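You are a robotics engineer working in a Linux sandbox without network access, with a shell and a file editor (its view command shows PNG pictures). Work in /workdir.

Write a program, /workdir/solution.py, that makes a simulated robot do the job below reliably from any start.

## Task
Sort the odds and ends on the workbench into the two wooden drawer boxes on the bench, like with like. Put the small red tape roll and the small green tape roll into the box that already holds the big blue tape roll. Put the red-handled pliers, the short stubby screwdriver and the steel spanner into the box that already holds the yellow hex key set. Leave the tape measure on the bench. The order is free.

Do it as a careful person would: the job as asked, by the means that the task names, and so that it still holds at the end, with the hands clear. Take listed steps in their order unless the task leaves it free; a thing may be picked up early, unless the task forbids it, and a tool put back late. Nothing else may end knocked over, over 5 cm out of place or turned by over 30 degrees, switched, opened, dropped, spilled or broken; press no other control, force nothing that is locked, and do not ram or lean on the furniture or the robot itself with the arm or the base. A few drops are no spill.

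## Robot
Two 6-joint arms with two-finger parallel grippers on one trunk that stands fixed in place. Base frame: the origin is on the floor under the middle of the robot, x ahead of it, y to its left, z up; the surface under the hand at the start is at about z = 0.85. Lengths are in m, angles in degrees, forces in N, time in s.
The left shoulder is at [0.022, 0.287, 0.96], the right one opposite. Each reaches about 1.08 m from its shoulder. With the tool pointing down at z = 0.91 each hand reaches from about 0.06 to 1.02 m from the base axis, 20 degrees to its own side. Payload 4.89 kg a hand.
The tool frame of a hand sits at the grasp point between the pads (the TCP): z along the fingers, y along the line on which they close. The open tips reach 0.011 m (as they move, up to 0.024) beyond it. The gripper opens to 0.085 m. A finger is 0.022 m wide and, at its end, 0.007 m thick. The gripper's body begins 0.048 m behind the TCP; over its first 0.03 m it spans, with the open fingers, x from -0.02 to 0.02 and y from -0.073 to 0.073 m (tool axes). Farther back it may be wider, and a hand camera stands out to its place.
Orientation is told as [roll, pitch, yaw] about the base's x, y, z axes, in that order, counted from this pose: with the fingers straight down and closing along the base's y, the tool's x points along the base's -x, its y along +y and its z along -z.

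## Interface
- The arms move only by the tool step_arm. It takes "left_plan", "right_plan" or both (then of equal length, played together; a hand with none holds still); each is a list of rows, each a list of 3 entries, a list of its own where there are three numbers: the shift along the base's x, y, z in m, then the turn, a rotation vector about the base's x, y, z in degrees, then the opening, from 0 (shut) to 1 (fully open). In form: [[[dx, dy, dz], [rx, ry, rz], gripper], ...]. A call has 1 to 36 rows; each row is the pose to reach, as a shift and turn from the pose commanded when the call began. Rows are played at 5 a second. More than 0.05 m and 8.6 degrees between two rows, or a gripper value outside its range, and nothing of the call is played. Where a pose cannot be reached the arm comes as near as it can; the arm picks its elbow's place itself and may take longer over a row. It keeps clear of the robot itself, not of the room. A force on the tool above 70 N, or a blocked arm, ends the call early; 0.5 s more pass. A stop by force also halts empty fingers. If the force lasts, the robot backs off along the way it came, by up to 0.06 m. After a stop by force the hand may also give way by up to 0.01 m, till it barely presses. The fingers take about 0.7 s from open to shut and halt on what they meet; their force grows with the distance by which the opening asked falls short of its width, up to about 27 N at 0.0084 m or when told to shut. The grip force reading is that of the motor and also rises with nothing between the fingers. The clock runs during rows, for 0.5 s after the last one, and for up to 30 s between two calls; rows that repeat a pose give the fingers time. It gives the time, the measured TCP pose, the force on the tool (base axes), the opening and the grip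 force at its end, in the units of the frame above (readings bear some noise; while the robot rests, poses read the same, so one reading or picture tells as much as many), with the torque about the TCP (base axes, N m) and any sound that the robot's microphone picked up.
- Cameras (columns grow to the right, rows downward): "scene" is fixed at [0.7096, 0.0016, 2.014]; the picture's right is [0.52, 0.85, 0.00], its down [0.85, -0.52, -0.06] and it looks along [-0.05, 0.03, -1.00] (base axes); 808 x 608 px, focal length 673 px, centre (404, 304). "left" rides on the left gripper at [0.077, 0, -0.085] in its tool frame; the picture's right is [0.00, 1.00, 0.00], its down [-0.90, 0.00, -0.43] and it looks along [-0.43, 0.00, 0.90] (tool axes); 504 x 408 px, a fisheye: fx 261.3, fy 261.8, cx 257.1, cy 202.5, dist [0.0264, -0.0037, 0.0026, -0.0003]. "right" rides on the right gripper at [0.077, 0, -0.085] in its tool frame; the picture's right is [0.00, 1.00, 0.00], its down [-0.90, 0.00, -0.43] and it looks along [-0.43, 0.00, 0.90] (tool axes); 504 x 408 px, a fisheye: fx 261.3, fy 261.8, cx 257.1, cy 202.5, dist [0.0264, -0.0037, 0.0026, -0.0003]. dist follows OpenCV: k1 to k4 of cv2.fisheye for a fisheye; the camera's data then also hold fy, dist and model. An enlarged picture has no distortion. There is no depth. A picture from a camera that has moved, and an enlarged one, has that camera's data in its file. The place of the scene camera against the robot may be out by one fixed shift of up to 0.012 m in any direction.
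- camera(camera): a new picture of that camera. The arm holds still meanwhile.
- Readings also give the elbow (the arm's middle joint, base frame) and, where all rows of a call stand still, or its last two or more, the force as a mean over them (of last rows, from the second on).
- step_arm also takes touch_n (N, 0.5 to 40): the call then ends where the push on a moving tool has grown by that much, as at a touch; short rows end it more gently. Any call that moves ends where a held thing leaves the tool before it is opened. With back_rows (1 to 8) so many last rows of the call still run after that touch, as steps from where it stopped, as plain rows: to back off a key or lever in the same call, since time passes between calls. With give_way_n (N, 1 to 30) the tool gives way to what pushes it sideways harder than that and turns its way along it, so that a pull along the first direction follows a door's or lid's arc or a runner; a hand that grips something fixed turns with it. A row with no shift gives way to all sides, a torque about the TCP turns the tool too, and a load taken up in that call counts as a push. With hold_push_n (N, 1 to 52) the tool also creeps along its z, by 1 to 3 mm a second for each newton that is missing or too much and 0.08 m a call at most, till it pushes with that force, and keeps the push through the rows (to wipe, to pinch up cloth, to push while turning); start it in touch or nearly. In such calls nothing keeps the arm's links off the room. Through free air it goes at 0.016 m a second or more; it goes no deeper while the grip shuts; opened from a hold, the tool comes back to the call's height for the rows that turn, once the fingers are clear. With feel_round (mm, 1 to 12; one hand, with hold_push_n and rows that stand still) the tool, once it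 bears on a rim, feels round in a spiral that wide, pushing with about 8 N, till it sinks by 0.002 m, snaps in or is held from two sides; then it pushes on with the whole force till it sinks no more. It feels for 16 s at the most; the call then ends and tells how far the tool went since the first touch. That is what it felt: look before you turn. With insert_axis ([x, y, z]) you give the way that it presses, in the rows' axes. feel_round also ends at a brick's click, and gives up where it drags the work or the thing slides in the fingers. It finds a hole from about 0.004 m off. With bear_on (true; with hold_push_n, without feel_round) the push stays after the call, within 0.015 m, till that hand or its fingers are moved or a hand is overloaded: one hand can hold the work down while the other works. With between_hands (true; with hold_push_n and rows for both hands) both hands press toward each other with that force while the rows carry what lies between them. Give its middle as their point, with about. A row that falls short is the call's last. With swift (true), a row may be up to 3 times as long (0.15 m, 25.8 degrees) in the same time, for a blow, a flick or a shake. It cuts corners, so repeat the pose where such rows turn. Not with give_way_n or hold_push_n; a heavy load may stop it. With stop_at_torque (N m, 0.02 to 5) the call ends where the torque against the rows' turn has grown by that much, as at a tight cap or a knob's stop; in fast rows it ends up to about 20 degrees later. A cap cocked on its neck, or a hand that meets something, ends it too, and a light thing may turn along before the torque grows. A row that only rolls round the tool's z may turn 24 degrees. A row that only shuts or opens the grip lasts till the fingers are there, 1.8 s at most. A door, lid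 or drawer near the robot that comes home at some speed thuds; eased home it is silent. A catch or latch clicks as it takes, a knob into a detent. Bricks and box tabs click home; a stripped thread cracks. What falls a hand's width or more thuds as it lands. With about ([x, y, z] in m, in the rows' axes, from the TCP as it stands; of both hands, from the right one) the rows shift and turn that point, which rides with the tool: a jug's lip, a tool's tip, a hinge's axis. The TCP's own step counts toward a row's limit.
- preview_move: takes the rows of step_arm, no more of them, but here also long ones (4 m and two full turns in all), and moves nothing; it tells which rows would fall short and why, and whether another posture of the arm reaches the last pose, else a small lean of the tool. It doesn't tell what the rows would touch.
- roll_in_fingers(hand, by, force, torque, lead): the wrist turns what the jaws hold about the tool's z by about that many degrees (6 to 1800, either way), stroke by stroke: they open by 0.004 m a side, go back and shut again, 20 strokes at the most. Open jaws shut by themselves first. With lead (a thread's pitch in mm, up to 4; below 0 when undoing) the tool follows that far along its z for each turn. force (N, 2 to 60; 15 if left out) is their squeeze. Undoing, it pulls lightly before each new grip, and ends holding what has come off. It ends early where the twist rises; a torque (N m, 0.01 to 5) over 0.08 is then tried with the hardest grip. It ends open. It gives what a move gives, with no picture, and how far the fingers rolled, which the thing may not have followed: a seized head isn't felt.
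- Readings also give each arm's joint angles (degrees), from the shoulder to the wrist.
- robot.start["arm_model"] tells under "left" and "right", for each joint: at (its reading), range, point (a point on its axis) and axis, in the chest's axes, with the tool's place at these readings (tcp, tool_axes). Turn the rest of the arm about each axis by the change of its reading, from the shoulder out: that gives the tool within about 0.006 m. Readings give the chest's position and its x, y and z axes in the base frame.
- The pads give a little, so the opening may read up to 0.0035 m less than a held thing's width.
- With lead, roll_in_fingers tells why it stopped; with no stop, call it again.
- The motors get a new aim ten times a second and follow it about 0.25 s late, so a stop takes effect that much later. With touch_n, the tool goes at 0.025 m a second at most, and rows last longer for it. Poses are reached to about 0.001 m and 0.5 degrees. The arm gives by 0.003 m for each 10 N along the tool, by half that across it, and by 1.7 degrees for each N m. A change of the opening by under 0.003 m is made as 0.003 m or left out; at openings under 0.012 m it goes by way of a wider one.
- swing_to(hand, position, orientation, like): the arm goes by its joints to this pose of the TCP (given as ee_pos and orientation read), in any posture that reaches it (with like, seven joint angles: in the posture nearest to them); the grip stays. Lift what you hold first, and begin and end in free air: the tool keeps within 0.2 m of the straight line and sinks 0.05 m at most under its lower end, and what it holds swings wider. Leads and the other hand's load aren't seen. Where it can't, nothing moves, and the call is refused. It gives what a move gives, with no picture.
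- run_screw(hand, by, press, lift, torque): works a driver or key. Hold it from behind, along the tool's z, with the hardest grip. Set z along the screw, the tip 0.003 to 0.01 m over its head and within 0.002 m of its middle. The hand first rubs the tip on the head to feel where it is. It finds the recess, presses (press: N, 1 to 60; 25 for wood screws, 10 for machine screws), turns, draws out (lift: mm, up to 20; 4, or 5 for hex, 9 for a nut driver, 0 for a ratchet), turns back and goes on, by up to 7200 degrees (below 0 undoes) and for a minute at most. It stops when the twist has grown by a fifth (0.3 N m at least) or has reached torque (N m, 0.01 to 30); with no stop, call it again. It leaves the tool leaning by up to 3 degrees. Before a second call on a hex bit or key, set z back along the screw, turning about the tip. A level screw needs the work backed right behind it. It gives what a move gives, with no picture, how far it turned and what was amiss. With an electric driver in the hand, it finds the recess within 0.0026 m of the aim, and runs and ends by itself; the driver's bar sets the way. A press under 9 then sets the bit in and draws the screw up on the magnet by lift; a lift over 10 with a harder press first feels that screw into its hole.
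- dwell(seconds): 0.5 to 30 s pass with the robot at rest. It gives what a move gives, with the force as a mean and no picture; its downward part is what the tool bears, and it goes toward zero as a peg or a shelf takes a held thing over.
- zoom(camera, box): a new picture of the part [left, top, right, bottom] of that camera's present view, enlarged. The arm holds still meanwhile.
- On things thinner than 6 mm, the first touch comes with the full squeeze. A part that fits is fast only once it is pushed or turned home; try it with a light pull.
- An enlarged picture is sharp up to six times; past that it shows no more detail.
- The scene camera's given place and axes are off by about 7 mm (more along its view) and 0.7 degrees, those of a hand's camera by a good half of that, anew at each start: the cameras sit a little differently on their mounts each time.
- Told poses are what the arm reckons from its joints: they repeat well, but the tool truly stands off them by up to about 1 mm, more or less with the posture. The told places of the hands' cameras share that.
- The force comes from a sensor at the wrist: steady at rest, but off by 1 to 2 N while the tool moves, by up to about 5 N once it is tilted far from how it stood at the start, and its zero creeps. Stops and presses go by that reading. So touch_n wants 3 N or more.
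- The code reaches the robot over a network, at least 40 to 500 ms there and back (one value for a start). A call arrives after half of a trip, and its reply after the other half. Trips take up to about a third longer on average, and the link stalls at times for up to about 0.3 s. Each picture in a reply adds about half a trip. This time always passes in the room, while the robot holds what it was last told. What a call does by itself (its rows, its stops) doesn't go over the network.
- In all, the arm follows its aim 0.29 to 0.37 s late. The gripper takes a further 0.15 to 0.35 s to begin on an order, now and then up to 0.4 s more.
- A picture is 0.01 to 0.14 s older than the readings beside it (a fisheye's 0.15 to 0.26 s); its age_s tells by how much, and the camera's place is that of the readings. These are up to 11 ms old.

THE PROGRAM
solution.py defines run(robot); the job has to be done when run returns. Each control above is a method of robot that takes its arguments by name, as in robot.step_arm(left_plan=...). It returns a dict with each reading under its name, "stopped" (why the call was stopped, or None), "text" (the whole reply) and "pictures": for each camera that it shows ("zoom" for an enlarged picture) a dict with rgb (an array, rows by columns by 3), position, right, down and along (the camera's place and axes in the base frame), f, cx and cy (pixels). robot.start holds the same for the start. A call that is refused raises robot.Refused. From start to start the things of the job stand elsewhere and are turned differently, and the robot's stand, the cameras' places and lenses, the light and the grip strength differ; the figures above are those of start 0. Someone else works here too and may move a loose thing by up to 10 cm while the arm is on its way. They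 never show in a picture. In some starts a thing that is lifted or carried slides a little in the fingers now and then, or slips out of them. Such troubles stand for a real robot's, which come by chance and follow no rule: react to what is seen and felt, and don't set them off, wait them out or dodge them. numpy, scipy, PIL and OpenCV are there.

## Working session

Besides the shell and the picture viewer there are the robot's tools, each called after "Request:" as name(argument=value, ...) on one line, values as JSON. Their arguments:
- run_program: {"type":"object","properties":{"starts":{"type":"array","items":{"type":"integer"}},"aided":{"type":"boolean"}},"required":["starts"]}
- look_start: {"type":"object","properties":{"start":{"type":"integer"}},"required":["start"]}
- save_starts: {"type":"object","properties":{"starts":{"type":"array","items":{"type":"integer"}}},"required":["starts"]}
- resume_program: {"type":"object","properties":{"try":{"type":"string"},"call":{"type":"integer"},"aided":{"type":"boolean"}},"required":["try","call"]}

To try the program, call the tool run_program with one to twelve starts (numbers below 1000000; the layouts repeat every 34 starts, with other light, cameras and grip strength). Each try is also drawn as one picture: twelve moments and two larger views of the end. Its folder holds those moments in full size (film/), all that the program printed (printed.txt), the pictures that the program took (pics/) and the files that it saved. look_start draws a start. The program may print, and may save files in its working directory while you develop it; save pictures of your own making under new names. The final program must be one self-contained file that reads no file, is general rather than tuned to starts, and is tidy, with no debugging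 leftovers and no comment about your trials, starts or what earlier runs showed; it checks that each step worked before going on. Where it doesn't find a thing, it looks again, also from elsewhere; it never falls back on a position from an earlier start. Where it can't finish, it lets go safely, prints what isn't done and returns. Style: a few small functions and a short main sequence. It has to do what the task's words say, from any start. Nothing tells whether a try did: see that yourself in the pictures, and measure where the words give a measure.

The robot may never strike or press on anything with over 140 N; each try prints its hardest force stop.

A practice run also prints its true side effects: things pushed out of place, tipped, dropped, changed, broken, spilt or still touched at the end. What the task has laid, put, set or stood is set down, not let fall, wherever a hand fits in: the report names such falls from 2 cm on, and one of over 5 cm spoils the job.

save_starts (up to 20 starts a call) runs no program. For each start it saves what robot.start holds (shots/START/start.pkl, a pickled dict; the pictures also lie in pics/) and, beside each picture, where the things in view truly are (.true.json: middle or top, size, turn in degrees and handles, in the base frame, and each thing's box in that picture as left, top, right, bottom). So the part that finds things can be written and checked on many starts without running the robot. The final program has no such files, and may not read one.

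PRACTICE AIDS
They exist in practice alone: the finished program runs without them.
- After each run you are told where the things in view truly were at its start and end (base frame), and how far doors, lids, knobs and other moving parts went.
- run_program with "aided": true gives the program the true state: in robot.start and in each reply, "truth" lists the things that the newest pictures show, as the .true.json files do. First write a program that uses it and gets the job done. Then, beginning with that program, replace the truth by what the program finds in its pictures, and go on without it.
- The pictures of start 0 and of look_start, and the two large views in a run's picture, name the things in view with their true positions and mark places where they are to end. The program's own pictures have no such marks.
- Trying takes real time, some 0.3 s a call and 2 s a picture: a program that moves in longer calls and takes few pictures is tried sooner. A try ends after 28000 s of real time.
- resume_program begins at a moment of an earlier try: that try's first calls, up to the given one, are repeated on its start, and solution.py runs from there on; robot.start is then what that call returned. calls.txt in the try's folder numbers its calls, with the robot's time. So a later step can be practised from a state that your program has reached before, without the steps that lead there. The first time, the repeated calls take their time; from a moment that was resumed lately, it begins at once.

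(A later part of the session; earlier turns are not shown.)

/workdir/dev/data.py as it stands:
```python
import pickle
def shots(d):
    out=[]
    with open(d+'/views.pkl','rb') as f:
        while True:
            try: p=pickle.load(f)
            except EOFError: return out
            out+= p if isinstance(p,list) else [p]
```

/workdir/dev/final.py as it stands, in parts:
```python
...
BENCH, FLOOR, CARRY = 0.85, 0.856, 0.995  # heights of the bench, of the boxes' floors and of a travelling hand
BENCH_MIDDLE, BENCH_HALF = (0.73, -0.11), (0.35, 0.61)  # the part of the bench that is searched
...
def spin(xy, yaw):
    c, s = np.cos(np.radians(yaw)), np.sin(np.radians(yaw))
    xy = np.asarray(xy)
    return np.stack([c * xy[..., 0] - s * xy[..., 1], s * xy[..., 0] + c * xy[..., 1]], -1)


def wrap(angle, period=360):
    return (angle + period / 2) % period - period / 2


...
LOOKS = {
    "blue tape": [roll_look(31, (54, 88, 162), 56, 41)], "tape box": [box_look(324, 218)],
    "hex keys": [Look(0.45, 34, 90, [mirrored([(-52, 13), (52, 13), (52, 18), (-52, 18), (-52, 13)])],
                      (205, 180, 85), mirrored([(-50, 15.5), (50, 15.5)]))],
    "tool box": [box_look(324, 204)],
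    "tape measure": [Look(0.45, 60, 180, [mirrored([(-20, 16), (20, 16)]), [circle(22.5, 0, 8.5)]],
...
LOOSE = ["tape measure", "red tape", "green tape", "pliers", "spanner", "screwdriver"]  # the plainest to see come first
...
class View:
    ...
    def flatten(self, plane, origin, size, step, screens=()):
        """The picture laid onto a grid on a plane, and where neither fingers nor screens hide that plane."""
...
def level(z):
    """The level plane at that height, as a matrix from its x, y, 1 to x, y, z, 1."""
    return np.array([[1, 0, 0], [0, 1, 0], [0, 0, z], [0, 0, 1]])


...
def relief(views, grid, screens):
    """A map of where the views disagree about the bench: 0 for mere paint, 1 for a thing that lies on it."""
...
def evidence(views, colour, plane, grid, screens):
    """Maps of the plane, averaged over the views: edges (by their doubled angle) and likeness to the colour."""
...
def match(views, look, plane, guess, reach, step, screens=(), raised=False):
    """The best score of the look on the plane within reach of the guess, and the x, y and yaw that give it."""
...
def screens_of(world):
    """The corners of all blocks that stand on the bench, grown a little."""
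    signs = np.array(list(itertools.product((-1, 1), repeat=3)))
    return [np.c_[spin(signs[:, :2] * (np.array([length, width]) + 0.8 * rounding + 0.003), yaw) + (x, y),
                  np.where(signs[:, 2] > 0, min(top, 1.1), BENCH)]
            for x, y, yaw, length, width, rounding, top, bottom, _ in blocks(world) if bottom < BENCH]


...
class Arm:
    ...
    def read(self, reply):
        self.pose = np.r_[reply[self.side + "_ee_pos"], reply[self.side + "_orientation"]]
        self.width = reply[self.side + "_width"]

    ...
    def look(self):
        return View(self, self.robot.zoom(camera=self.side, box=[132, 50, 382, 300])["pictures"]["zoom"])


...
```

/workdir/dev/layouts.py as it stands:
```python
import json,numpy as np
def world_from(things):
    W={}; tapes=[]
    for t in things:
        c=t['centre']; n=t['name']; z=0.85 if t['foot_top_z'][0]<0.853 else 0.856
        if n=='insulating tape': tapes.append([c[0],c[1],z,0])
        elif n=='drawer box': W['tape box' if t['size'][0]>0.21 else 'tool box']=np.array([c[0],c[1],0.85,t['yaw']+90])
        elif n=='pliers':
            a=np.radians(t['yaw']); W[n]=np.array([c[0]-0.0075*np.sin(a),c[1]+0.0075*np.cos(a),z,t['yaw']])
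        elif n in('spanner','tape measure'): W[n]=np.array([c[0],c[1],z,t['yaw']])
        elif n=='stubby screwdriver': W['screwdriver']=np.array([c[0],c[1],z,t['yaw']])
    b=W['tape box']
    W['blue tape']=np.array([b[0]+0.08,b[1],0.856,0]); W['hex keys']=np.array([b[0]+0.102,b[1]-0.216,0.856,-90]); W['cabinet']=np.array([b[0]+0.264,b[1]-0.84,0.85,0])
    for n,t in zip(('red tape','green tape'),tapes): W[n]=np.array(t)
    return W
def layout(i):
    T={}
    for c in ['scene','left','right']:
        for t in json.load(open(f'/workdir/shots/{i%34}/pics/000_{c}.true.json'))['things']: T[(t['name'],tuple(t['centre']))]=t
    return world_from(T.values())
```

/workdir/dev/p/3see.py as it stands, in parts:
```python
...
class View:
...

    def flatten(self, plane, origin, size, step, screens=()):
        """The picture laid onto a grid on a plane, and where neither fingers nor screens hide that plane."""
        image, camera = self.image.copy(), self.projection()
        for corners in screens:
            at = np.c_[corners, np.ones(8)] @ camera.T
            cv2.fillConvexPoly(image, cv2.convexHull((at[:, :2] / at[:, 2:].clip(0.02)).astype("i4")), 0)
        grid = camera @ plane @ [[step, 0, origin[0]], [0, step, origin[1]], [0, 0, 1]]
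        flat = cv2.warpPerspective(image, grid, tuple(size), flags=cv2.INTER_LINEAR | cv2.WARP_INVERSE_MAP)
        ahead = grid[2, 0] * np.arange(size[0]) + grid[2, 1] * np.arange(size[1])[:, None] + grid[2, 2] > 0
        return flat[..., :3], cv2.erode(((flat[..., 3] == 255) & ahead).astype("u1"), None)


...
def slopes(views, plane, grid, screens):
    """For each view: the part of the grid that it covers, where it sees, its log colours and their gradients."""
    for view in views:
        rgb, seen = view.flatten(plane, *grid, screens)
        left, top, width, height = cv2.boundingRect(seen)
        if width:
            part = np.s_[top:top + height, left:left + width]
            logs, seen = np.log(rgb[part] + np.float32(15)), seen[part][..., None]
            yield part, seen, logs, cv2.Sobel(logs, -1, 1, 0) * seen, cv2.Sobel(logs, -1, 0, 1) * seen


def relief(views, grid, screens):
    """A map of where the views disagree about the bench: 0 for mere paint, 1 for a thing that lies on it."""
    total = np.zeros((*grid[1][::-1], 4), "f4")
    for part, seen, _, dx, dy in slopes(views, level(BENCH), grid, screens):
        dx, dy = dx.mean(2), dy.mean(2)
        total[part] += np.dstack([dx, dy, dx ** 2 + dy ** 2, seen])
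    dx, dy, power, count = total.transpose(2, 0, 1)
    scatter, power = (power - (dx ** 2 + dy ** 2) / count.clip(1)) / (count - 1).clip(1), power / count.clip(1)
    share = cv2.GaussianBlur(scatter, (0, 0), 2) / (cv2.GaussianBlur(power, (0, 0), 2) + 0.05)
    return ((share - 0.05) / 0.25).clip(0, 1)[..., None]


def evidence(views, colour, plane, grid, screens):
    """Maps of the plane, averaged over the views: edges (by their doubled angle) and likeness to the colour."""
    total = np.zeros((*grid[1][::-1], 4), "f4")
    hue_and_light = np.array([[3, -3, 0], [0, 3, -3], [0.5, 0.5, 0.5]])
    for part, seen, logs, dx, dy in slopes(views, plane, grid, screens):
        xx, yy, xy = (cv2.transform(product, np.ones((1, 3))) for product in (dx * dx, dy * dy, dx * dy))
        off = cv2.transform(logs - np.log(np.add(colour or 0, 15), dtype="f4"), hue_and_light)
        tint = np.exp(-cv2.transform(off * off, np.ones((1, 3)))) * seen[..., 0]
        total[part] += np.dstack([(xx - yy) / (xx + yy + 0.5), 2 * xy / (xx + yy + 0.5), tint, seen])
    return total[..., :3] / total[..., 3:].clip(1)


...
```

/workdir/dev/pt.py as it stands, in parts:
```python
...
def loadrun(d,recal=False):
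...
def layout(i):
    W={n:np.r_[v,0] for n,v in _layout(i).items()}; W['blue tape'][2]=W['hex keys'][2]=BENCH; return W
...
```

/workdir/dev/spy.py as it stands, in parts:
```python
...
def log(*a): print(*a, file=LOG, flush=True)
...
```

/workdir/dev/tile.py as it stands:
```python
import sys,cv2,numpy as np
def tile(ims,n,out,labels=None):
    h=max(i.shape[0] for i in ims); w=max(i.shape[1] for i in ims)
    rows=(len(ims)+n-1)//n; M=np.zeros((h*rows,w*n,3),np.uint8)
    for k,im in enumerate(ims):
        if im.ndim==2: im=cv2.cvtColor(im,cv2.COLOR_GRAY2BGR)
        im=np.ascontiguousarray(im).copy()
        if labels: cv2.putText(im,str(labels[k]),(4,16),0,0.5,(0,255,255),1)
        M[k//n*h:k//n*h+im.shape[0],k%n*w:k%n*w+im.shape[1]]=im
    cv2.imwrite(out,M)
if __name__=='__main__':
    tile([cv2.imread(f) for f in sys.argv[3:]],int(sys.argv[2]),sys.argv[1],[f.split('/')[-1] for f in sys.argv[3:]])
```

Request:
run_program(starts=[6,10,11,14,15,16,17,18,19,35])

```text
start 6: the program ran to its end; ended at 1030 s after 447 calls; force stops 0; side effects: none; picture: runs/011_start6/film.png
truly, at the start (base frame, m): insulating tape middle [0.559, -0.244, 0.859], turned -5.0 degrees; drawer box middle [0.781, 0.294, 0.89], turned -90.0 degrees; insulating tape middle [0.516, -0.061, 0.859], turned 61.0 degrees; pliers middle [0.594, -0.412, 0.858], turned 106.0 degrees; drawer box middle [0.783, 0.078, 0.89], turned -89.0 degrees; stubby screwdriver middle [0.686, -0.204, 0.866], turned -57.0 degrees; spanner middle [0.807, -0.328, 0.854], turned 104.0 degrees; tape measure middle [0.69, -0.39, 0.883], turned -90.0 degrees
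truly, at the end (base frame, m): insulating tape middle [0.724, 0.257, 0.865], turned -92.0 degrees; drawer box middle [0.781, 0.294, 0.89], turned -90.0 degrees; insulating tape middle [0.733, 0.332, 0.865], turned -55.0 degrees; pliers middle [0.755, 0.088, 0.864], turned -177.0 degrees; drawer box middle [0.783, 0.078, 0.89], turned -89.0 degrees; stubby screwdriver middle [0.708, 0.026, 0.872], turned -3.0 degrees; spanner middle [0.739, 0.14, 0.86], turned 176.0 degrees; drawer front middle [0.423, 0.544, 0.955], turned -90.0 degrees; drawer front middle [0.403, 0.552, 0.955], turned -90.0 degrees; drawer front middle [0.526, 0.542, 0.942], turned -90.0 degrees; drawer front middle [0.584, 0.542, 0.958], turned -90.0 degrees; cabinet door middle [0.713, 0.54, 1.035], turned -90.0 degrees; cabinet door middle [0.732, 0.546, 1.036], turned -90.0 degrees
spanner: stopped in row 8 (right hand): the held thing left the tool; the commanded pose is now the measured one
spanner: stopped in row 7 (right hand): the held thing left the tool; the commanded pose is now the measured one
spanner: stopped in row 10 (right hand): the held thing left the tool; the commanded pose is now the measured one

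start 10: the program ran to its end; ended at 982 s after 456 calls; force stops 0; side effects: none; picture: runs/011_start10/film.png
truly, at the start (base frame, m): insulating tape middle [0.572, 0.086, 0.859], turned 93.0 degrees; drawer box middle [0.781, 0.294, 0.89], turned -90.0 degrees; insulating tape middle [0.756, -0.184, 0.859], turned -106.0 degrees; pliers middle [0.589, -0.521, 0.858], turned 18.0 degrees; drawer box middle [0.783, 0.078, 0.89], turned -89.0 degrees; stubby screwdriver middle [0.556, -0.39, 0.866], turned -36.0 degrees; spanner middle [0.744, -0.382, 0.854], turned 96.0 degrees; tape measure middle [0.69, -0.39, 0.883], turned -90.0 degrees
truly, at the end (base frame, m): insulating tape middle [0.727, 0.254, 0.865], turned -153.0 degrees; drawer box middle [0.781, 0.294, 0.89], turned -90.0 degrees; insulating tape middle [0.732, 0.335, 0.865], turned 75.0 degrees; pliers middle [0.743, 0.092, 0.864], turned 170.0 degrees; drawer box middle [0.783, 0.078, 0.89], turned -89.0 degrees; stubby screwdriver middle [0.704, 0.031, 0.872], turned -4.0 degrees; spanner middle [0.754, 0.138, 0.86], turned 4.0 degrees; drawer front middle [0.423, 0.544, 0.955], turned -90.0 degrees; drawer front middle [0.403, 0.552, 0.955], turned -90.0 degrees; drawer front middle [0.527, 0.542, 0.942], turned -90.0 degrees; drawer front middle [0.584, 0.542, 0.958], turned -90.0 degrees; cabinet door middle [0.713, 0.54, 1.035], turned -90.0 degrees; cabinet door middle [0.732, 0.546, 1.036], turned -90.0 degrees; tape measure middle [0.69, -0.39, 0.883], turned -90.0 degrees
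truly, parts that move: fixings drawer slides from 0 (shut) to 360 (open) mm: 0 at the start, 0 to 0 on the way, 0 at the end
red tape: the fingers did not close on it
screwdriver: stopped in row 5 (left hand): the held thing left the tool; the commanded pose is now the measured one
pliers: stopped in row 8 (right hand): the held thing left the tool; the commanded pose is now the measured one

start 11: the program ran to its end; ended at 700 s after 297 calls; force stops 0; side effects: none; picture: runs/011_start11/film.png
truly, at the start (base frame, m): insulating tape middle [0.547, 0.054, 0.859], turned 138.0 degrees; drawer box middle [0.781, 0.344, 0.89], turned -90.0 degrees; insulating tape middle [0.704, -0.067, 0.859], turned -142.0 degrees; pliers middle [0.599, -0.406, 0.858], turned 78.0 degrees; drawer box middle [0.783, 0.128, 0.89], turned -89.0 degrees; stubby screwdriver middle [0.567, -0.156, 0.866], turned 98.0 degrees; spanner middle [0.797, -0.349, 0.854], turned -107.0 degrees; tape measure middle [0.69, -0.34, 0.883], turned -90.0 degrees
truly, at the end (base frame, m): insulating tape middle [0.733, 0.307, 0.865], turned 52.0 degrees; drawer box middle [0.781, 0.344, 0.89], turned -90.0 degrees; insulating tape middle [0.726, 0.384, 0.865], turned -115.0 degrees; pliers middle [0.737, 0.118, 0.864], turned 2.0 degrees; drawer box middle [0.783, 0.128, 0.89], turned -89.0 degrees; stubby screwdriver middle [0.779, 0.082, 0.872], turned -178.0 degrees; spanner middle [0.753, 0.18, 0.86], turned -178.0 degrees; drawer front middle [0.423, 0.594, 0.955], turned -90.0 degrees; drawer front middle [0.403, 0.602, 0.955], turned -90.0 degrees; drawer front middle [0.527, 0.592, 0.942], turned -90.0 degrees; drawer front middle [0.584, 0.592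, 0.958], turned -90.0 degrees; cabinet door middle [0.713, 0.59, 1.035], turned -90.0 degrees

start 14: the program ran to its end; ended at 669 s after 301 calls; force stops 0; side effects: none; picture: runs/011_start14/film.png
truly, at the start (base frame, m): insulating tape middle [0.474, 0.015, 0.859], turned -44.0 degrees; drawer box middle [0.731, 0.344, 0.89], turned -90.0 degrees; insulating tape middle [0.897, -0.077, 0.859], turned -66.0 degrees; pliers middle [0.49, -0.355, 0.858], turned 172.0 degrees; drawer box middle [0.733, 0.128, 0.89], turned -89.0 degrees; stubby screwdriver middle [0.609, -0.174, 0.866], turned -8.0 degrees; spanner middle [0.756, -0.148, 0.854], turned 81.0 degrees; tape measure middle [0.64, -0.34, 0.883], turned -90.0 degrees; cabinet door middle [0.663, 0.59, 1.035], turned -90.0 degrees; drawer front middle [0.534, 0.592, 0.958], turned -90.0 degrees; cabinet door middle [0.682, 0.596, 1.036], turned -90.0 degrees; drawer front middle [0.476, 0.592, 0.942], turned -90.0 degrees
truly, at the end (base frame, m): insulating tape middle [0.68, 0.308, 0.865], turned -137.0 degrees; drawer box middle [0.731, 0.344, 0.89], turned -90.0 degrees; insulating tape middle [0.684, 0.384, 0.865], turned 87.0 degrees; pliers middle [0.695, 0.132, 0.864], turned -177.0 degrees; drawer box middle [0.733, 0.128, 0.89], turned -89.0 degrees; stubby screwdriver middle [0.653, 0.072, 0.872], turned -1.0 degrees; spanner middle [0.686, 0.18, 0.86], turned 179.0 degrees; drawer front middle [0.373, 0.594, 0.955], turned -90.0 degrees; drawer front middle [0.353, 0.602, 0.955], turned -90.0 degrees; drawer front middle [0.476, 0.592, 0.942], turned -90.0 degrees; drawer front middle [0.534, 0.592, 0.958], turned -90.0 degrees; cabinet door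 middle [0.663, 0.59, 1.035], turned -90.0 degrees; cabinet door middle [0.682, 0.596, 1.036], turned -90.0 degrees; tape measure middle [0.64, -0.34, 0.883], turned -90.0 degrees

start 15: the program ran to its end; ended at 703 s after 302 calls; force stops 0; side effects: none; picture: runs/011_start15/film.png
truly, at the start (base frame, m): insulating tape middle [0.569, -0.102, 0.859], turned 116.0 degrees; drawer box middle [0.781, 0.294, 0.89], turned -90.0 degrees; insulating tape middle [0.691, -0.074, 0.859], turned -91.0 degrees; pliers middle [0.55, -0.368, 0.858], turned 6.0 degrees; drawer box middle [0.783, 0.078, 0.89], turned -89.0 degrees; stubby screwdriver middle [0.616, -0.212, 0.866], turned 91.0 degrees; spanner middle [0.771, -0.244, 0.854], turned -75.0 degrees; tape measure middle [0.69, -0.39, 0.883], turned -90.0 degrees
truly, at the end (base frame, m): insulating tape middle [0.729, 0.255, 0.865], turned 20.0 degrees; drawer box middle [0.781, 0.294, 0.89], turned -90.0 degrees; insulating tape middle [0.728, 0.333, 0.865], turned -142.0 degrees; pliers middle [0.754, 0.072, 0.864], turned -3.0 degrees; drawer box middle [0.783, 0.078, 0.89], turned -89.0 degrees; stubby screwdriver middle [0.707, 0.026, 0.872], turned -4.0 degrees; spanner middle [0.757, 0.135, 0.86], turned 3.0 degrees; drawer front middle [0.423, 0.544, 0.955], turned -90.0 degrees; drawer front middle [0.403, 0.552, 0.955], turned -90.0 degrees; drawer front middle [0.526, 0.542, 0.942], turned -90.0 degrees; drawer front middle [0.584, 0.542, 0.958], turned -90.0 degrees; cabinet door middle [0.713, 0.54, 1.035], turned -90.0 degrees; cabinet door middle [0.732, 0.546, 1.036], turned -90.0 degrees

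start 16: the program ran to its end; ended at 791 s after 301 calls; force stops 0; side effects: none; picture: runs/011_start16/film.png
truly, at the start (base frame, m): insulating tape middle [0.715, -0.206, 0.859], turned -129.0 degrees; drawer box middle [0.781, 0.344, 0.89], turned -90.0 degrees; insulating tape middle [0.707, -0.055, 0.859], turned 143.0 degrees; pliers middle [0.618, -0.438, 0.858], turned 92.0 degrees; drawer box middle [0.783, 0.128, 0.89], turned -89.0 degrees; stubby screwdriver middle [0.785, -0.389, 0.866], turned 169.0 degrees; spanner middle [0.792, -0.233, 0.854], turned 93.0 degrees; tape measure middle [0.69, -0.34, 0.883], turned -90.0 degrees
truly, at the end (base frame, m): insulating tape middle [0.739, 0.31, 0.865], turned 76.0 degrees; drawer box middle [0.781, 0.344, 0.89], turned -90.0 degrees; insulating tape middle [0.717, 0.385, 0.865], turned 170.0 degrees; pliers middle [0.751, 0.15, 0.864], turned -179.0 degrees; drawer box middle [0.783, 0.128, 0.89], turned -89.0 degrees; stubby screwdriver middle [0.706, 0.092, 0.872], turned 178.0 degrees; spanner middle [0.735, 0.18, 0.86], turned -177.0 degrees; drawer front middle [0.423, 0.594, 0.955], turned -90.0 degrees; drawer front middle [0.403, 0.602, 0.955], turned -90.0 degrees; drawer front middle [0.526, 0.592, 0.942], turned -90.0 degrees; drawer front middle [0.584, 0.592, 0.958], turned -90.0 degrees; cabinet door middle [0.713, 0.59, 1.035], turned -90.0 degrees
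truly, parts that move: fixings drawer slides from 0 (shut) to 360 (open) mm: 0 at the start, 0 to 0 on the way, 0 at the end

start 17: the program ran to its end; ended at 832 s after 345 calls; force stops 0; side effects: none; picture: runs/011_start17/film.png
truly, at the start (base frame, m): insulating tape middle [0.617, -0.068, 0.859], turned -98.0 degrees; drawer box middle [0.831, 0.294, 0.89], turned -90.0 degrees; insulating tape middle [0.834, -0.214, 0.859], turned -179.0 degrees; pliers middle [0.615, -0.426, 0.858], turned 99.0 degrees; drawer box middle [0.833, 0.078, 0.89], turned -89.0 degrees; stubby screwdriver middle [0.721, -0.204, 0.866], turned -179.0 degrees; spanner middle [0.856, -0.357, 0.854], turned 120.0 degrees; tape measure middle [0.74, -0.39, 0.883], turned -90.0 degrees
truly, at the end (base frame, m): insulating tape middle [0.776, 0.259, 0.865], turned -88.0 degrees; drawer box middle [0.831, 0.294, 0.89], turned -90.0 degrees; insulating tape middle [0.781, 0.335, 0.865], turned -80.0 degrees; pliers middle [0.794, 0.095, 0.864], turned -179.0 degrees; drawer box middle [0.833, 0.078, 0.89], turned -89.0 degrees; stubby screwdriver middle [0.844, 0.034, 0.872], turned -179.0 degrees; spanner middle [0.798, 0.131, 0.86], turned -178.0 degrees; drawer front middle [0.473, 0.544, 0.955], turned -90.0 degrees; drawer front middle [0.453, 0.552, 0.955], turned -90.0 degrees; drawer front middle [0.577, 0.542, 0.942], turned -90.0 degrees; drawer front middle [0.634, 0.542, 0.958], turned -90.0 degrees
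red tape: stopped in row 11 (left hand): the held thing left the tool; the commanded pose is now the measured one

start 18: the program ran to its end; ended at 1095 s after 526 calls; force stops 0; side effects: none; picture: runs/011_start18/film.png
truly, at the start (base frame, m): insulating tape middle [0.506, 0.094, 0.859], turned 1.0 degrees; drawer box middle [0.781, 0.294, 0.89], turned -90.0 degrees; insulating tape middle [0.528, 0.0, 0.859], turned -94.0 degrees; pliers middle [0.554, -0.447, 0.858], turned 178.0 degrees; drawer box middle [0.783, 0.078, 0.89], turned -89.0 degrees; stubby screwdriver middle [0.807, -0.278, 0.866], turned 68.0 degrees; spanner middle [0.602, -0.249, 0.854], turned -78.0 degrees; drawer front middle [0.584, 0.542, 0.958], turned -90.0 degrees; drawer front middle [0.527, 0.542, 0.942], turned -90.0 degrees; cabinet door middle [0.713, 0.54, 1.035], turned -90.0 degrees; drawer front middle [0.423, 0.544, 0.955], turned -90.0 degrees; tape measure middle [0.69, -0.39, 0.883], turned -90.0 degrees; drawer front middle [0.403, 0.552, 0.955], turned -90.0 degrees; cabinet door middle [0.732, 0.546, 1.036], turned -90.0 degrees
truly, at the end (base frame, m): insulating tape middle [0.725, 0.254, 0.865], turned -70.0 degrees; drawer box middle [0.781, 0.294, 0.89], turned -90.0 degrees; insulating tape middle [0.727, 0.334, 0.865], turned -129.0 degrees; pliers middle [0.737, 0.085, 0.864], turned -180.0 degrees; drawer box middle [0.783, 0.078, 0.89], turned -89.0 degrees; stubby screwdriver middle [0.807, -0.278, 0.866], turned 68.0 degrees; spanner middle [0.751, 0.134, 0.86], turned 3.0 degrees; drawer front middle [0.423, 0.544, 0.955], turned -90.0 degrees; drawer front middle [0.403, 0.552, 0.955], turned -90.0 degrees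; drawer front middle [0.527, 0.542, 0.942], turned -90.0 degrees; drawer front middle [0.584, 0.542, 0.958], turned -90.0 degrees; cabinet door middle [0.713, 0.54, 1.035], turned -90.0 degrees; cabinet door middle [0.732, 0.546, 1.036], turned -90.0 degrees
pliers: stopped in row 16 (right hand): the held thing left the tool; the commanded pose is now the measured one
not done: the screwdriver was not seen in the box with the hex keys

start 19: the program ran to its end; ended at 895 s after 348 calls; force stops 0; side effects: none; picture: runs/011_start19/film.png
truly, at the start (base frame, m): insulating tape middle [0.521, 0.021, 0.859], turned 0.0 degrees; drawer box middle [0.731, 0.344, 0.89], turned -90.0 degrees; insulating tape middle [0.471, -0.076, 0.859], turned 49.0 degrees; pliers middle [0.508, -0.325, 0.858], turned 93.0 degrees; drawer box middle [0.733, 0.128, 0.89], turned -89.0 degrees; stubby screwdriver middle [0.579, -0.237, 0.866], turned 89.0 degrees; spanner middle [0.732, -0.259, 0.854], turned -92.0 degrees; tape measure middle [0.64, -0.34, 0.883], turned -90.0 degrees; hex key set middle [0.833, 0.128, 0.87], turned -90.0 degrees; masking tape middle [0.811, 0.344, 0.868], turned -90.0 degrees; cabinet door middle [0.663, 0.59, 1.035], turned -90.0 degrees; drawer front middle [0.534, 0.592, 0.958], turned -90.0 degrees; cabinet door middle [0.682, 0.596, 1.036], turned -90.0 degrees; drawer front middle [0.476, 0.592, 0.942], turned -90.0 degrees
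truly, at the end (base frame, m): insulating tape middle [0.676, 0.305, 0.865], turned -67.0 degrees; drawer box middle [0.731, 0.344, 0.89], turned -90.0 degrees; insulating tape middle [0.681, 0.384, 0.865], turned -61.0 degrees; pliers middle [0.69, 0.118, 0.864], turned 1.0 degrees; drawer box middle [0.733, 0.128, 0.89], turned -89.0 degrees; stubby screwdriver middle [0.741, 0.083, 0.872], turned -176.0 degrees; spanner middle [0.689, 0.182, 0.86], turned -178.0 degrees; drawer front middle [0.373, 0.594, 0.955], turned -90.0 degrees; drawer front middle [0.353, 0.602, 0.955], turned -90.0 degrees; drawer front middle [0.476, 0.592, 0.942], turned -90.0 degrees; drawer front middle [0.534, 0.592, 0.958], turned -90.0 degrees; cabinet door middle [0.663, 0.59, 1.035], turned -90.0 degrees; cabinet door middle [0.682, 0.596, 1.036], turned -90.0 degrees; tape measure middle [0.64, -0.34, 0.883], turned -90.0 degrees
red tape: the fingers did not close on it

start 35: the program ran to its end; ended at 693 s after 299 calls; force stops 0; side effects: none; picture: runs/011_start35/film.png
truly, at the start (base frame, m): insulating tape middle [0.502, -0.027, 0.859], turned -172.0 degrees; drawer box middle [0.731, 0.244, 0.89], turned -90.0 degrees; insulating tape middle [0.71, -0.152, 0.859], turned -133.0 degrees; pliers middle [0.508, -0.309, 0.858], turned 55.0 degrees; drawer box middle [0.733, 0.028, 0.89], turned -89.0 degrees; stubby screwdriver middle [0.64, -0.328, 0.866], turned -137.0 degrees; spanner middle [0.752, -0.314, 0.854], turned -65.0 degrees; tape measure middle [0.64, -0.44, 0.883], turned -90.0 degrees; beech cabinet middle [0.995, -0.596, 1.18], turned -90.0 degrees
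truly, at the end (base frame, m): insulating tape middle [0.681, 0.201, 0.865], turned -93.0 degrees; drawer box middle [0.731, 0.244, 0.89], turned -90.0 degrees; insulating tape middle [0.682, 0.281, 0.865], turned -108.0 degrees; pliers middle [0.7, 0.022, 0.864], turned 2.0 degrees; drawer box middle [0.733, 0.028, 0.89], turned -89.0 degrees; stubby screwdriver middle [0.739, -0.022, 0.872], turned -176.0 degrees; spanner middle [0.695, 0.085, 0.86], turned 1.0 degrees; drawer front middle [0.373, 0.494, 0.955], turned -90.0 degrees; drawer front middle [0.353, 0.502, 0.955], turned -90.0 degrees; drawer front middle [0.477, 0.492, 0.942], turned -90.0 degrees; drawer front middle [0.534, 0.492, 0.958], turned -90.0 degrees; cabinet door middle [0.663, 0.49, 1.035], turned -90.0 degrees; cabinet door middle [0.682, 0.496, 1.036], turned -90.0 degrees; tape measure middle [0.64, -0.44, 0.883], turned -90.0 degrees; cabinet door middle [0.765, 0.492, 1.035], turned -90.0 degrees
```

```bash
cd /workdir/runs && cat > /workdir/dev/scores.py <<'E'
import sys,re,glob,collections,ast
S=collections.defaultdict(list)
for d in sorted(sum((glob.glob(f'/workdir/runs/{b}_start*') for b in sys.argv[1:]),[])):
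    k=0
    for l in open(d+'/log.txt'):
        if l.startswith('SURVEY'): k=l.split()[1]
        m=re.match(r'   found (.*?) (None|\[.*?\]) (\[.*\])',l)
        if m:
            sc=ast.literal_eval(m[3]); c=max(sc if m[2]=='None' else sc[:-1]); inbox=m[2]!='None' and '0.856' in m[2].split()[2:4]
            S[m[1]+(' box' if inbox else '')].append((c,d.split('start')[1]+'/'+k+('!' if m[2]=='None' else '')))
for n,v in S.items():
    v.sort(); print(f'{n:16} n={len(v)} med {v[len(v)//2][0]}', ' '.join(f'{a}({b})' for a,b in v[:7]))
E
python /workdir/dev/scores.py 011; grep -A14 "===== spanner" 011_start6/log.txt | grep -v "found\|SURVEY" | cut -c1-150
```

```text
blue tape        n=10 med 0.81 0.74(35/0) 0.75(18/0) 0.76(6/0) 0.78(17/0) 0.81(10/0) 0.81(11/0) 0.81(19/0)
tape box         n=10 med 0.47 0.39(6/0) 0.42(19/0) 0.43(18/0) 0.45(14/0) 0.46(10/0) 0.47(16/0) 0.47(17/0)
hex keys         n=10 med 0.7 0.64(6/0) 0.65(19/0) 0.66(17/0) 0.67(11/0) 0.67(35/0) 0.7(18/0) 0.71(15/0)
tool box         n=10 med 0.44 0.39(6/0) 0.42(19/0) 0.43(15/0) 0.43(35/0) 0.44(11/0) 0.44(16/0) 0.45(18/0)
tape measure     n=74 med 0.59 0.55(17/0) 0.55(17/4) 0.56(17/1) 0.56(17/2) 0.56(17/3) 0.56(17/5) 0.56(17/6)
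red tape         n=14 med 0.75 0.63(35/0) 0.68(6/0) 0.69(19/0) 0.71(16/0) 0.72(19/1) 0.73(11/0) 0.75(17/0)
green tape       n=25 med 0.69 0.62(14/0) 0.62(14/1) 0.66(6/0) 0.67(19/0) 0.67(19/1) 0.67(19/2) 0.68(35/1)
pliers           n=61 med 0.67 0.36(19/0) 0.36(19/1) 0.36(19/4) 0.37(19/2) 0.37(19/5) 0.39(19/3) 0.6(35/1)
spanner          n=50 med 0.43 0.32(16/1) 0.32(16/2) 0.33(16/0) 0.34(16/3) 0.36(10/0) 0.36(10/2) 0.36(10/3)
screwdriver      n=43 med 0.48 0.25(18/0!) 0.25(18/1!) 0.25(18/2!) 0.25(18/4!) 0.25(18/5!) 0.26(18/3!) 0.27(18/0!)
red tape box     n=60 med 0.69 0.63(35/1) 0.63(35/5) 0.64(35/2) 0.64(35/3) 0.64(35/4) 0.66(6/3) 0.66(6/6)
green tape box   n=49 med 0.7 0.56(11/5) 0.57(11/4) 0.57(16/3) 0.58(16/2) 0.58(16/4) 0.58(16/5) 0.6(11/2)
screwdriver box  n=31 med 0.54 0.48(17/6) 0.5(17/5) 0.51(17/4) 0.51(6/5) 0.52(6/3) 0.52(6/4) 0.52(6/6)
spanner box      n=24 med 0.5 0.41(6/8) 0.42(17/6) 0.43(11/4) 0.43(17/5) 0.45(11/5) 0.45(19/5) 0.45(19/6)
pliers box       n=13 med 0.68 0.63(17/6) 0.63(6/6) 0.64(6/7) 0.64(6/8) 0.66(18/5) 0.68(10/8) 0.68(15/5)
===== spanner
   plan ('right', array([  0.8085,  -0.3262,   0.8735,   0.0001,   0.    , -75.4828]), True) cpu 9.8
  #198 t=471.5 r n=17 at [0.8083, -0.3258, 0.995] [-0.1, 0.1, -75.5] w 0.0847 F [-0.2, -0.2, -1.8] 
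  #199 t=473.8 r n=3 at [0.8082, -0.3257, 0.9952] [-0.1, 0.1, -75.5] w 0.0264 F [0.2, -0.3, -1.7] 
  #200 t=479.4 r n=7 touch at [0.8081, -0.3266, 0.8808] [-0.1, 0.1, -75.5] w 0.0264 F [-0.4, -0.2, -1.4] 
  #201 t=482.1 r n=13 touch at [0.8086, -0.3262, 0.8739] [-0.1, 0.1, -75.5] w 0.0264 F [-1.2, -0.5, -0.1] stopped in row 9 (right hand): the force on 
   lower to [  0.8085  -0.3262   0.8735   0.0001   0.     -75.4828] early 0.0004
  #202 t=484.0 r n=3 at [0.8086, -0.3262, 0.8744] [0.0, 0.1, -75.6] w 0.0136 F [-0.7, 0.0, 0.2] 
  #203 t=486.9 r n=11 at [0.809, -0.3263, 0.9775] [0.0, 0.1, -75.5] w 0.0 F [-0.1, -0.2, -1.2] stopped in row 8 (right hand): the held thing left the 
  #204 t=488.4 r n=3 at [0.8091, -0.3263, 0.9776] [-0.1, 0.1, -75.5] w 0.0 F [-0.2, 0.0, -1.7] 
  #205 t=490.3 r n=3 at [0.8091, -0.3264, 0.9777] [-0.1, 0.1, -75.5] w 0.0099 F [0.1, 0.0, -1.7] 
  #206 t=492.0 r n=4 at [0.8091, -0.3268, 0.9951] [-0.1, 0.1, -75.5] w 0.0099 F [-0.2, -0.5, -1.8] 
  #207 t=494.5 r n=3 at [0.8091, -0.3268, 0.9951] [-0.1, 0.1, -75.5] w 0.0851 F [0.0, -0.2, -1.7] 
--
===== spanner
   plan ('right', array([  0.8106,  -0.3207,   0.8748,  -0.0002,  -8.    , -79.5862]), True) cpu 7.5
  #247 t=582.3 r n=17 at [0.8074, -0.3041, 0.9956] [0.0, -7.9, -80.0] w 0.0851 F [-1.0, 0.6, -0.2] 
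  #248 t=584.6 r n=3 at [0.8074, -0.3042, 0.9956] [0.0, -7.9, -80.0] w 0.0273 F [-0.9, 0.6, -0.4] 
  #249 t=590.3 r n=7 touch at [0.8102, -0.3198, 0.8814] [0.0, -7.9, -79.5] w 0.0273 F [-0.3, -0.3, -0.8] 
  #250 t=592.8 r n=13 touch at [0.8109, -0.3205, 0.875] [0.0, -7.8, -79.5] w 0.0273 F [-0.5, 0.4, 0.6] stopped in row 9 (right hand): the force on the
   lower to [  0.8106  -0.3207   0.8748  -0.0002  -8.     -79.5862] early 0.0002
  #251 t=594.9 r n=3 at [0.8109, -0.3204, 0.8755] [0.0, -7.9, -79.5] w 0.0136 F [-0.7, 0.8, 1.2] 
  #252 t=597.4 r n=11 at [0.8089, -0.31, 0.9549] [0.0, -7.9, -79.5] w 0.0 F [-0.7, 0.6, -1.2] stopped in row 7 (right hand): the held thing left the t
  #253 t=598.9 r n=3 at [0.809, -0.31, 0.9549] [0.0, -7.9, -79.5] w 0.0 F [-0.6, 0.3, -1.2] 
  #254 t=600.6 r n=3 at [0.809, -0.31, 0.9549] [0.0, -7.9, -79.5] w 0.0099 F [-0.7, 0.6, -1.5] 
  #255 t=602.5 r n=5 at [0.8075, -0.3047, 0.995] [0.0, -7.9, -79.5] w 0.0099 F [-0.1, 0.5, -1.2] 
  #256 t=605.0 r n=3 at [0.8076, -0.3048, 0.9949] [0.0, -7.9, -79.5] w 0.0847 F [-0.6, 0.3, -1.1] 
--
===== spanner
   plan ('right', array([  0.8109,  -0.3041,   0.8736,   0.1923,   0.    , -71.3793]), True) cpu 5.8
  #348 t=810.5 r n=17 at [0.8106, -0.3037, 0.9948] [0.2, -0.2, -71.1] w 0.0851 F [-1.0, 0.0, -0.7] 
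  #349 t=812.8 r n=3 at [0.8106, -0.3037, 0.9948] [0.2, -0.2, -71.1] w 0.0275 F [-1.0, 0.5, -0.5] 
  #350 t=818.5 r n=7 touch at [0.8108, -0.3043, 0.881] [0.4, 0.0, -71.5] w 0.0275 F [-0.5, 0.4, -0.2] 
  #351 t=821.1 r n=13 touch at [0.811, -0.3043, 0.874] [0.3, 0.0, -71.5] w 0.0275 F [-1.1, 0.0, 0.4] stopped in row 10 (right hand): the force on the 
   lower to [  0.8109  -0.3041   0.8736   0.1923   0.     -71.3793] early 0.0004
  #352 t=823.0 r n=3 at [0.8109, -0.3043, 0.8745] [0.3, 0.0, -71.5] w 0.0141 F [-1.3, 0.3, 1.1] 
  #353 t=826.0 r n=11 at [0.8105, -0.3045, 0.9941] [0.4, 0.0, -71.5] w 0.0 F [0.0, 0.6, -0.4] stopped in row 10 (right hand): the held thing left the 
  #354 t=827.5 r n=3 at [0.8106, -0.3045, 0.9939] [0.3, 0.0, -71.5] w 0.0 F [-0.4, 0.5, -0.6] 
  #355 t=829.4 r n=3 at [0.8105, -0.3045, 0.9939] [0.3, 0.0, -71.5] w 0.0099 F [-0.3, 0.6, -0.9] 
  #356 t=831.7 r n=3 at [0.8106, -0.3045, 0.9939] [0.3, 0.0, -71.5] w 0.0851 F [-0.3, 0.7, -0.6] 
--
===== spanner
   plan ('right', array([  0.7973,  -0.3158,   0.8748,   0.0012,   8.    , -87.8966]), True) cpu 5.8
  #396 t=915.0 r n=17 at [0.7983, -0.3326, 0.9947] [0.3, 8.0, -87.9] w 0.0851 F [-1.4, -0.1, -0.9] 
  #397 t=917.1 r n=3 at [0.7983, -0.3327, 0.9947] [0.3, 8.0, -87.9] w 0.0268 F [-1.2, 0.3, -0.9] 
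  #398 t=922.8 r n=7 touch at [0.7973, -0.3163, 0.882] [-0.1, 7.6, -87.9] w 0.0268 F [0.3, 0.2, 0.0] 
  #399 t=925.5 r n=13 touch at [0.7978, -0.3163, 0.8753] [-0.1, 8.0, -87.9] w 0.0268 F [-0.6, 0.1, 0.2] stopped in row 10 (right hand): the force on t
   lower to [  0.7973  -0.3158   0.8748   0.0012   8.     -87.8966] early 0.0005
  #400 t=927.6 r n=3 at [0.7978, -0.3163, 0.8758] [-0.1, 8.0, -88.0] w 0.0136 F [-0.2, 0.5, 0.7] 
  #401 t=931.2 r n=11 at [0.7982, -0.3322, 0.9938] [-0.1, 8.0, -87.9] w 0.0136 F [0.1, 0.7, -1.9] 
  #402 t=936.6 r n=23 at [0.7458, 0.0648, 0.9949] [22.0, 8.1, 0.6] w 0.0136 F [-0.6, -0.7, -1.9] 
  #403 t=938.2 r n=3 at [0.7654, 0.0846, 0.9955] [21.9, 8.1, 0.6] w 0.0136 F [-0.2, -0.8, -2.0] 
  #404 t=943.6 r n=7 touch at [0.7508, 0.1244, 0.8966] [21.9, 8.1, 0.6] w 0.0136 F [0.2, -0.1, -1.7] 
  #405 t=947.4 r n=23 touch at [0.749, 0.1299, 0.8841] [21.8, 8.1, 0.6] w 0.0136 F [0.0, -0.5, -0.2] stopped in row 15 (right hand): the force on the 
   lower to [ 0.749   0.1292  0.8847 21.9     8.0298  0.5914] early -0.0006
  #406 t=949.2 r n=3 at [0.7489, 0.1299, 0.8852] [21.9, 8.0, 0.7] w 0.0224 F [-0.7, 0.5, 1.5] 
```

```bash
cd /workdir/dev && cat > t4.py <<'E'
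exec(open('/workdir/dev/pt.py').read())
S,arms=loadrun('011_start18'); L=layout(18); U=S[0]; w=L['screwdriver']; look=LOOKS['screwdriver'][0]
K={n:L[n] for n in L if n!='screwdriver'}; so=screens_of(K); grid=(w[:2]-.08,np.array([107,107]),.0015); ims=[]
for v in U:
    rgb,seen=v.flatten(level(.866),w[:2]-.08,(200,200),.0008,so)
    if seen.mean()>.3: ims.append((rgb*(0.4+0.6*seen[...,None])).astype('u1')[...,::-1])
r=relief(U,grid,so); e=evidence(U,look.colour,level(.866),grid,so)
for m in (r[...,0],np.hypot(e[...,0],e[...,1]),e[...,2]): ims.append(cv2.resize((m*255).clip(0,255).astype('u1'),(200,200)))
tile(ims,6,'a.png')
for raised in (0,1): print(match(U,look,level(.866),w[[0,1,3]],(.01,.01,10),.003,so,raised),match(U,look._replace(colour=None,fill=[]),level(.866),w[[0,1,3]],(.01,.01,10),.003,so,raised))
E
rm -f a.png; python t4.py && ls a.png
```

```text
(0.3416203595374116, (np.float64(0.804), np.float64(-0.278), np.float64(73.0))) (0.21429028747424314, (np.float64(0.804), np.float64(-0.278), np.float64(73.0)))
(0.2579915671193747, (np.float64(0.807), np.float64(-0.275), np.float64(78.0))) (0.14241004207292704, (np.float64(0.807), np.float64(-0.275), np.float64(78.0)))
a.png
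```

View /workdir/dev/a.png

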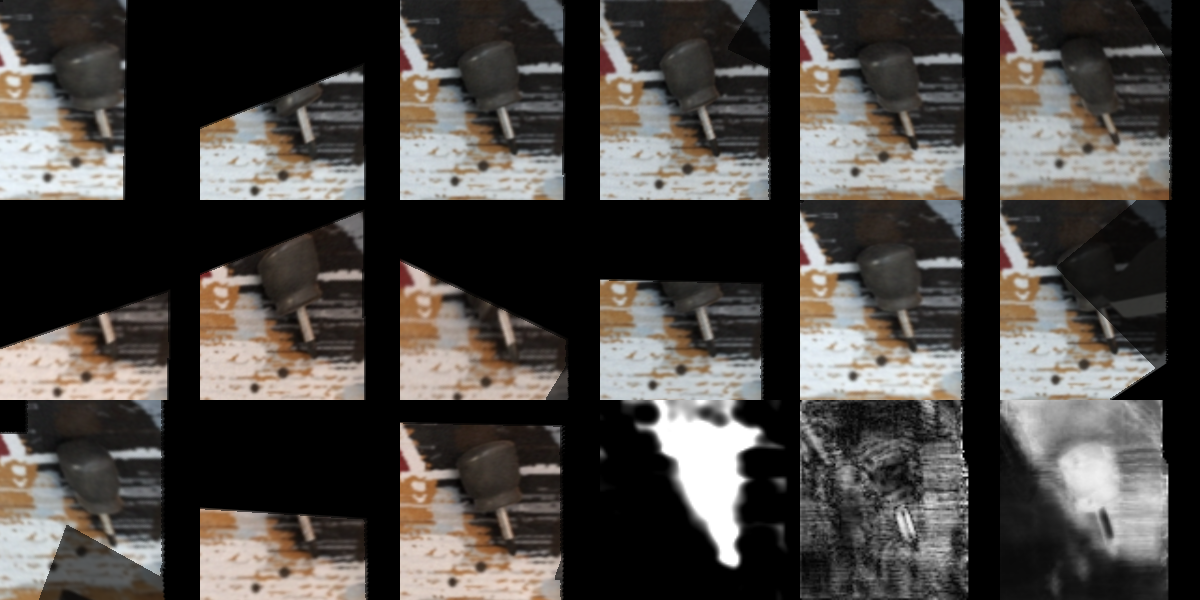

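```bash
cd /workdir/dev && python - <<'E'
def sub(p,*pairs):
    s=open(p).read()
    for a,b in pairs:
        assert s.count(a)==1,(p,a,s.count(a))
        s=s.replace(a,b)
    open(p,'w').write(s)
sub('p/3see.py',('''            yield part, seen, logs,''','''            yield view, part, seen, logs,'''),
('for part, seen, _, dx, dy in slopes','for _, part, seen, _, dx, dy in slopes'),
('''    for part, seen, logs, dx, dy in slopes(views, plane, grid, screens):
''','''    for view, part, seen, logs, dx, dy in slopes(views, plane, grid, screens):
        weight = seen * view.steepness(plane, *grid)[part][..., None] ** POW
'''),
('''np.ones((1, 3)))) * seen[..., 0]
        total[part] += np.dstack([(xx - yy) / (xx + yy + 0.5), 2 * xy / (xx + yy + 0.5), tint, seen])
    return total[..., :3] / total[..., 3:].clip(1)''','''np.ones((1, 3))))
        total[part] += weight * np.dstack([(xx - yy) / (xx + yy + 0.5), 2 * xy / (xx + yy + 0.5), tint, seen])
    return total[..., :3] / total[..., 3:].clip(1e-6)'''),
('''    def flatten(self''','''    def steepness(self, plane, origin, size, step):
        """The cosine of the angle at which the camera sees each cell of a grid on the plane."""
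        x, y, height = (self.position - plane[:3, 2]) @ np.c_[plane[:3, :2], np.cross(*plane[:3, :2].T)]
        columns, rows = origin[0] + step * np.arange(size[0]) - x, origin[1] + step * np.arange(size[1]) - y
        return abs(height) / np.sqrt(np.add.outer(rows ** 2, columns ** 2 + height ** 2, dtype="f4"))

    def flatten(self'''))
E
cat > ev.py <<'E'
exec(open('/workdir/dev/pt.py').read())
def evalrun(d,names,glob_=True):
    s=int(d.split('start')[1]); S,arms=loadrun(d); L=layout(s); U=S[0][:18]; out={}
    a=L['red tape']; POWs=[match(U,LOOKS[n][0],level(.869),np.r_[a[:2],0],(.005,.005,0),.002)[0] for n in ('red tape','green tape')]
    if POWs[1]>POWs[0]: L['red tape'],L['green tape']=L['green tape'],L['red tape']
    for n in names:
        K={k:L[k] for k in L if k not in LOOSE or LOOSE.index(k)<LOOSE.index(n)}; look=LOOKS[n][0]; w=L[n]; pl=level(BENCH+look.height/1000); so=screens_of(K)
        sc,r=match(U,look,pl,(w[0],w[1],0),(.05,.05,look.turns),.003,so,True); _,f=match(U,look,pl,r,(.008,.008,min(look.turns,6)),.001,so)
        o=match(U,look,pl,(*BENCH_MIDDLE,0),(*BENCH_HALF,look.turns),.003,screens_of({**K,n:w}),True) if glob_ else (0,(0,0,0))
        e=spin(np.subtract(f[:2],w[:2]),-w[3])*1000
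        out[n]=(sc,o[0],e[0],e[1],wrap(f[2]-w[3]) if look.turns else 0,*o[1][:2])
    return out
def report(runs,names,glob_=True):
    R=[evalrun(d,names,glob_) for d in runs]
    for n in names:
        a=np.array([r[n] for r in R]); print(f'{n[:8]:8} true',' '.join(f'{v:.2f}' for v in a[:,0]),'| other',' '.join(f'{v:.2f}' for v in a[:,1]),'| max err along %.1f across %.1f yaw %.1f'%tuple(abs(a[:,2:5]).max(0)),'| worst other at',a[a[:,1].argmax(),5:],flush=True)
E
cat > t5.py <<'E'
exec(open('/workdir/dev/ev.py').read())
runs=[f'011_start{s}' for s in (6,10,11,14,16,17,18,19)]
for POW in map(int,sys.argv[1:]):
    print('POW',POW); report(runs,['pliers','spanner','screwdriver'])
E
(python t5.py 0 4 > o1.txt 2>&1 &); python t5.py 8 16; sleep 20; cat o1.txt
```

```text
POW 8
pliers   true 0.62 0.73 0.69 0.71 0.67 0.70 0.75 0.36 | other 0.04 0.08 0.05 0.05 0.04 0.06 0.07 0.06 | max err along 1.9 across 1.2 yaw 0.8 | worst other at [ 0.736 -0.341]
spanner  true 0.48 0.41 0.50 0.41 0.33 0.54 0.50 0.43 | other 0.10 0.12 0.12 0.17 0.15 0.21 0.10 0.10 | max err along 1.0 across 2.2 yaw 1.1 | worst other at [0.487 0.085]
screwdri true 0.47 0.52 0.56 0.52 0.50 0.59 0.31 0.47 | other 0.12 0.14 0.11 0.19 0.20 0.31 0.11 0.12 | max err along 3.1 across 2.2 yaw 2.5 | worst other at [0.487 0.211]
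POW 16
pliers   true 0.62 0.73 0.69 0.71 0.69 0.71 0.75 0.35 | other 0.04 0.08 0.06 0.05 0.04 0.06 0.07 0.06 | max err along 1.9 across 1.2 yaw 0.8 | worst other at [ 0.736 -0.341]
spanner  true 0.49 0.42 0.51 0.43 0.33 0.55 0.52 0.44 | other 0.10 0.12 0.13 0.17 0.17 0.22 0.10 0.10 | max err along 1.0 across 2.2 yaw 1.1 | worst other at [0.487 0.085]
screwdri true 0.49 0.55 0.57 0.54 0.52 0.64 0.34 0.46 | other 0.12 0.14 0.11 0.19 0.21 0.31 0.11 0.12 | max err along 3.0 across 2.3 yaw 4.9 | worst other at [0.487 0.211]
POW 0
pliers   true 0.62 0.73 0.68 0.70 0.66 0.69 0.74 0.36 | other 0.04 0.08 0.05 0.05 0.04 0.05 0.07 0.07 | max err along 1.9 across 1.0 yaw 0.8 | worst other at [ 0.736 -0.341]
spanner  true 0.47 0.39 0.49 0.39 0.32 0.52 0.48 0.41 | other 0.11 0.11 0.11 0.17 0.15 0.20 0.10 0.10 | max err along 1.9 across 2.2 yaw 1.1 | worst other at [0.487 0.085]
screwdri true 0.43 0.48 0.54 0.49 0.48 0.54 0.28 0.47 | other 0.12 0.14 0.12 0.18 0.18 0.31 0.11 0.11 | max err along 3.1 across 2.6 yaw 3.1 | worst other at [0.487 0.211]
POW 4
pliers   true 0.62 0.73 0.68 0.70 0.66 0.70 0.75 0.36 | other 0.04 0.08 0.05 0.05 0.04 0.05 0.07 0.06 | max err along 1.9 across 1.0 yaw 0.8 | worst other at [ 0.736 -0.341]
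spanner  true 0.48 0.40 0.49 0.40 0.33 0.53 0.49 0.42 | other 0.11 0.11 0.11 0.17 0.14 0.20 0.10 0.10 | max err along 1.0 across 2.2 yaw 1.1 | worst other at [0.487 0.085]
screwdri true 0.45 0.51 0.55 0.50 0.49 0.57 0.30 0.47 | other 0.12 0.14 0.11 0.18 0.19 0.31 0.11 0.12 | max err along 3.1 across 2.2 yaw 2.5 | worst other at [0.487 0.211]
```

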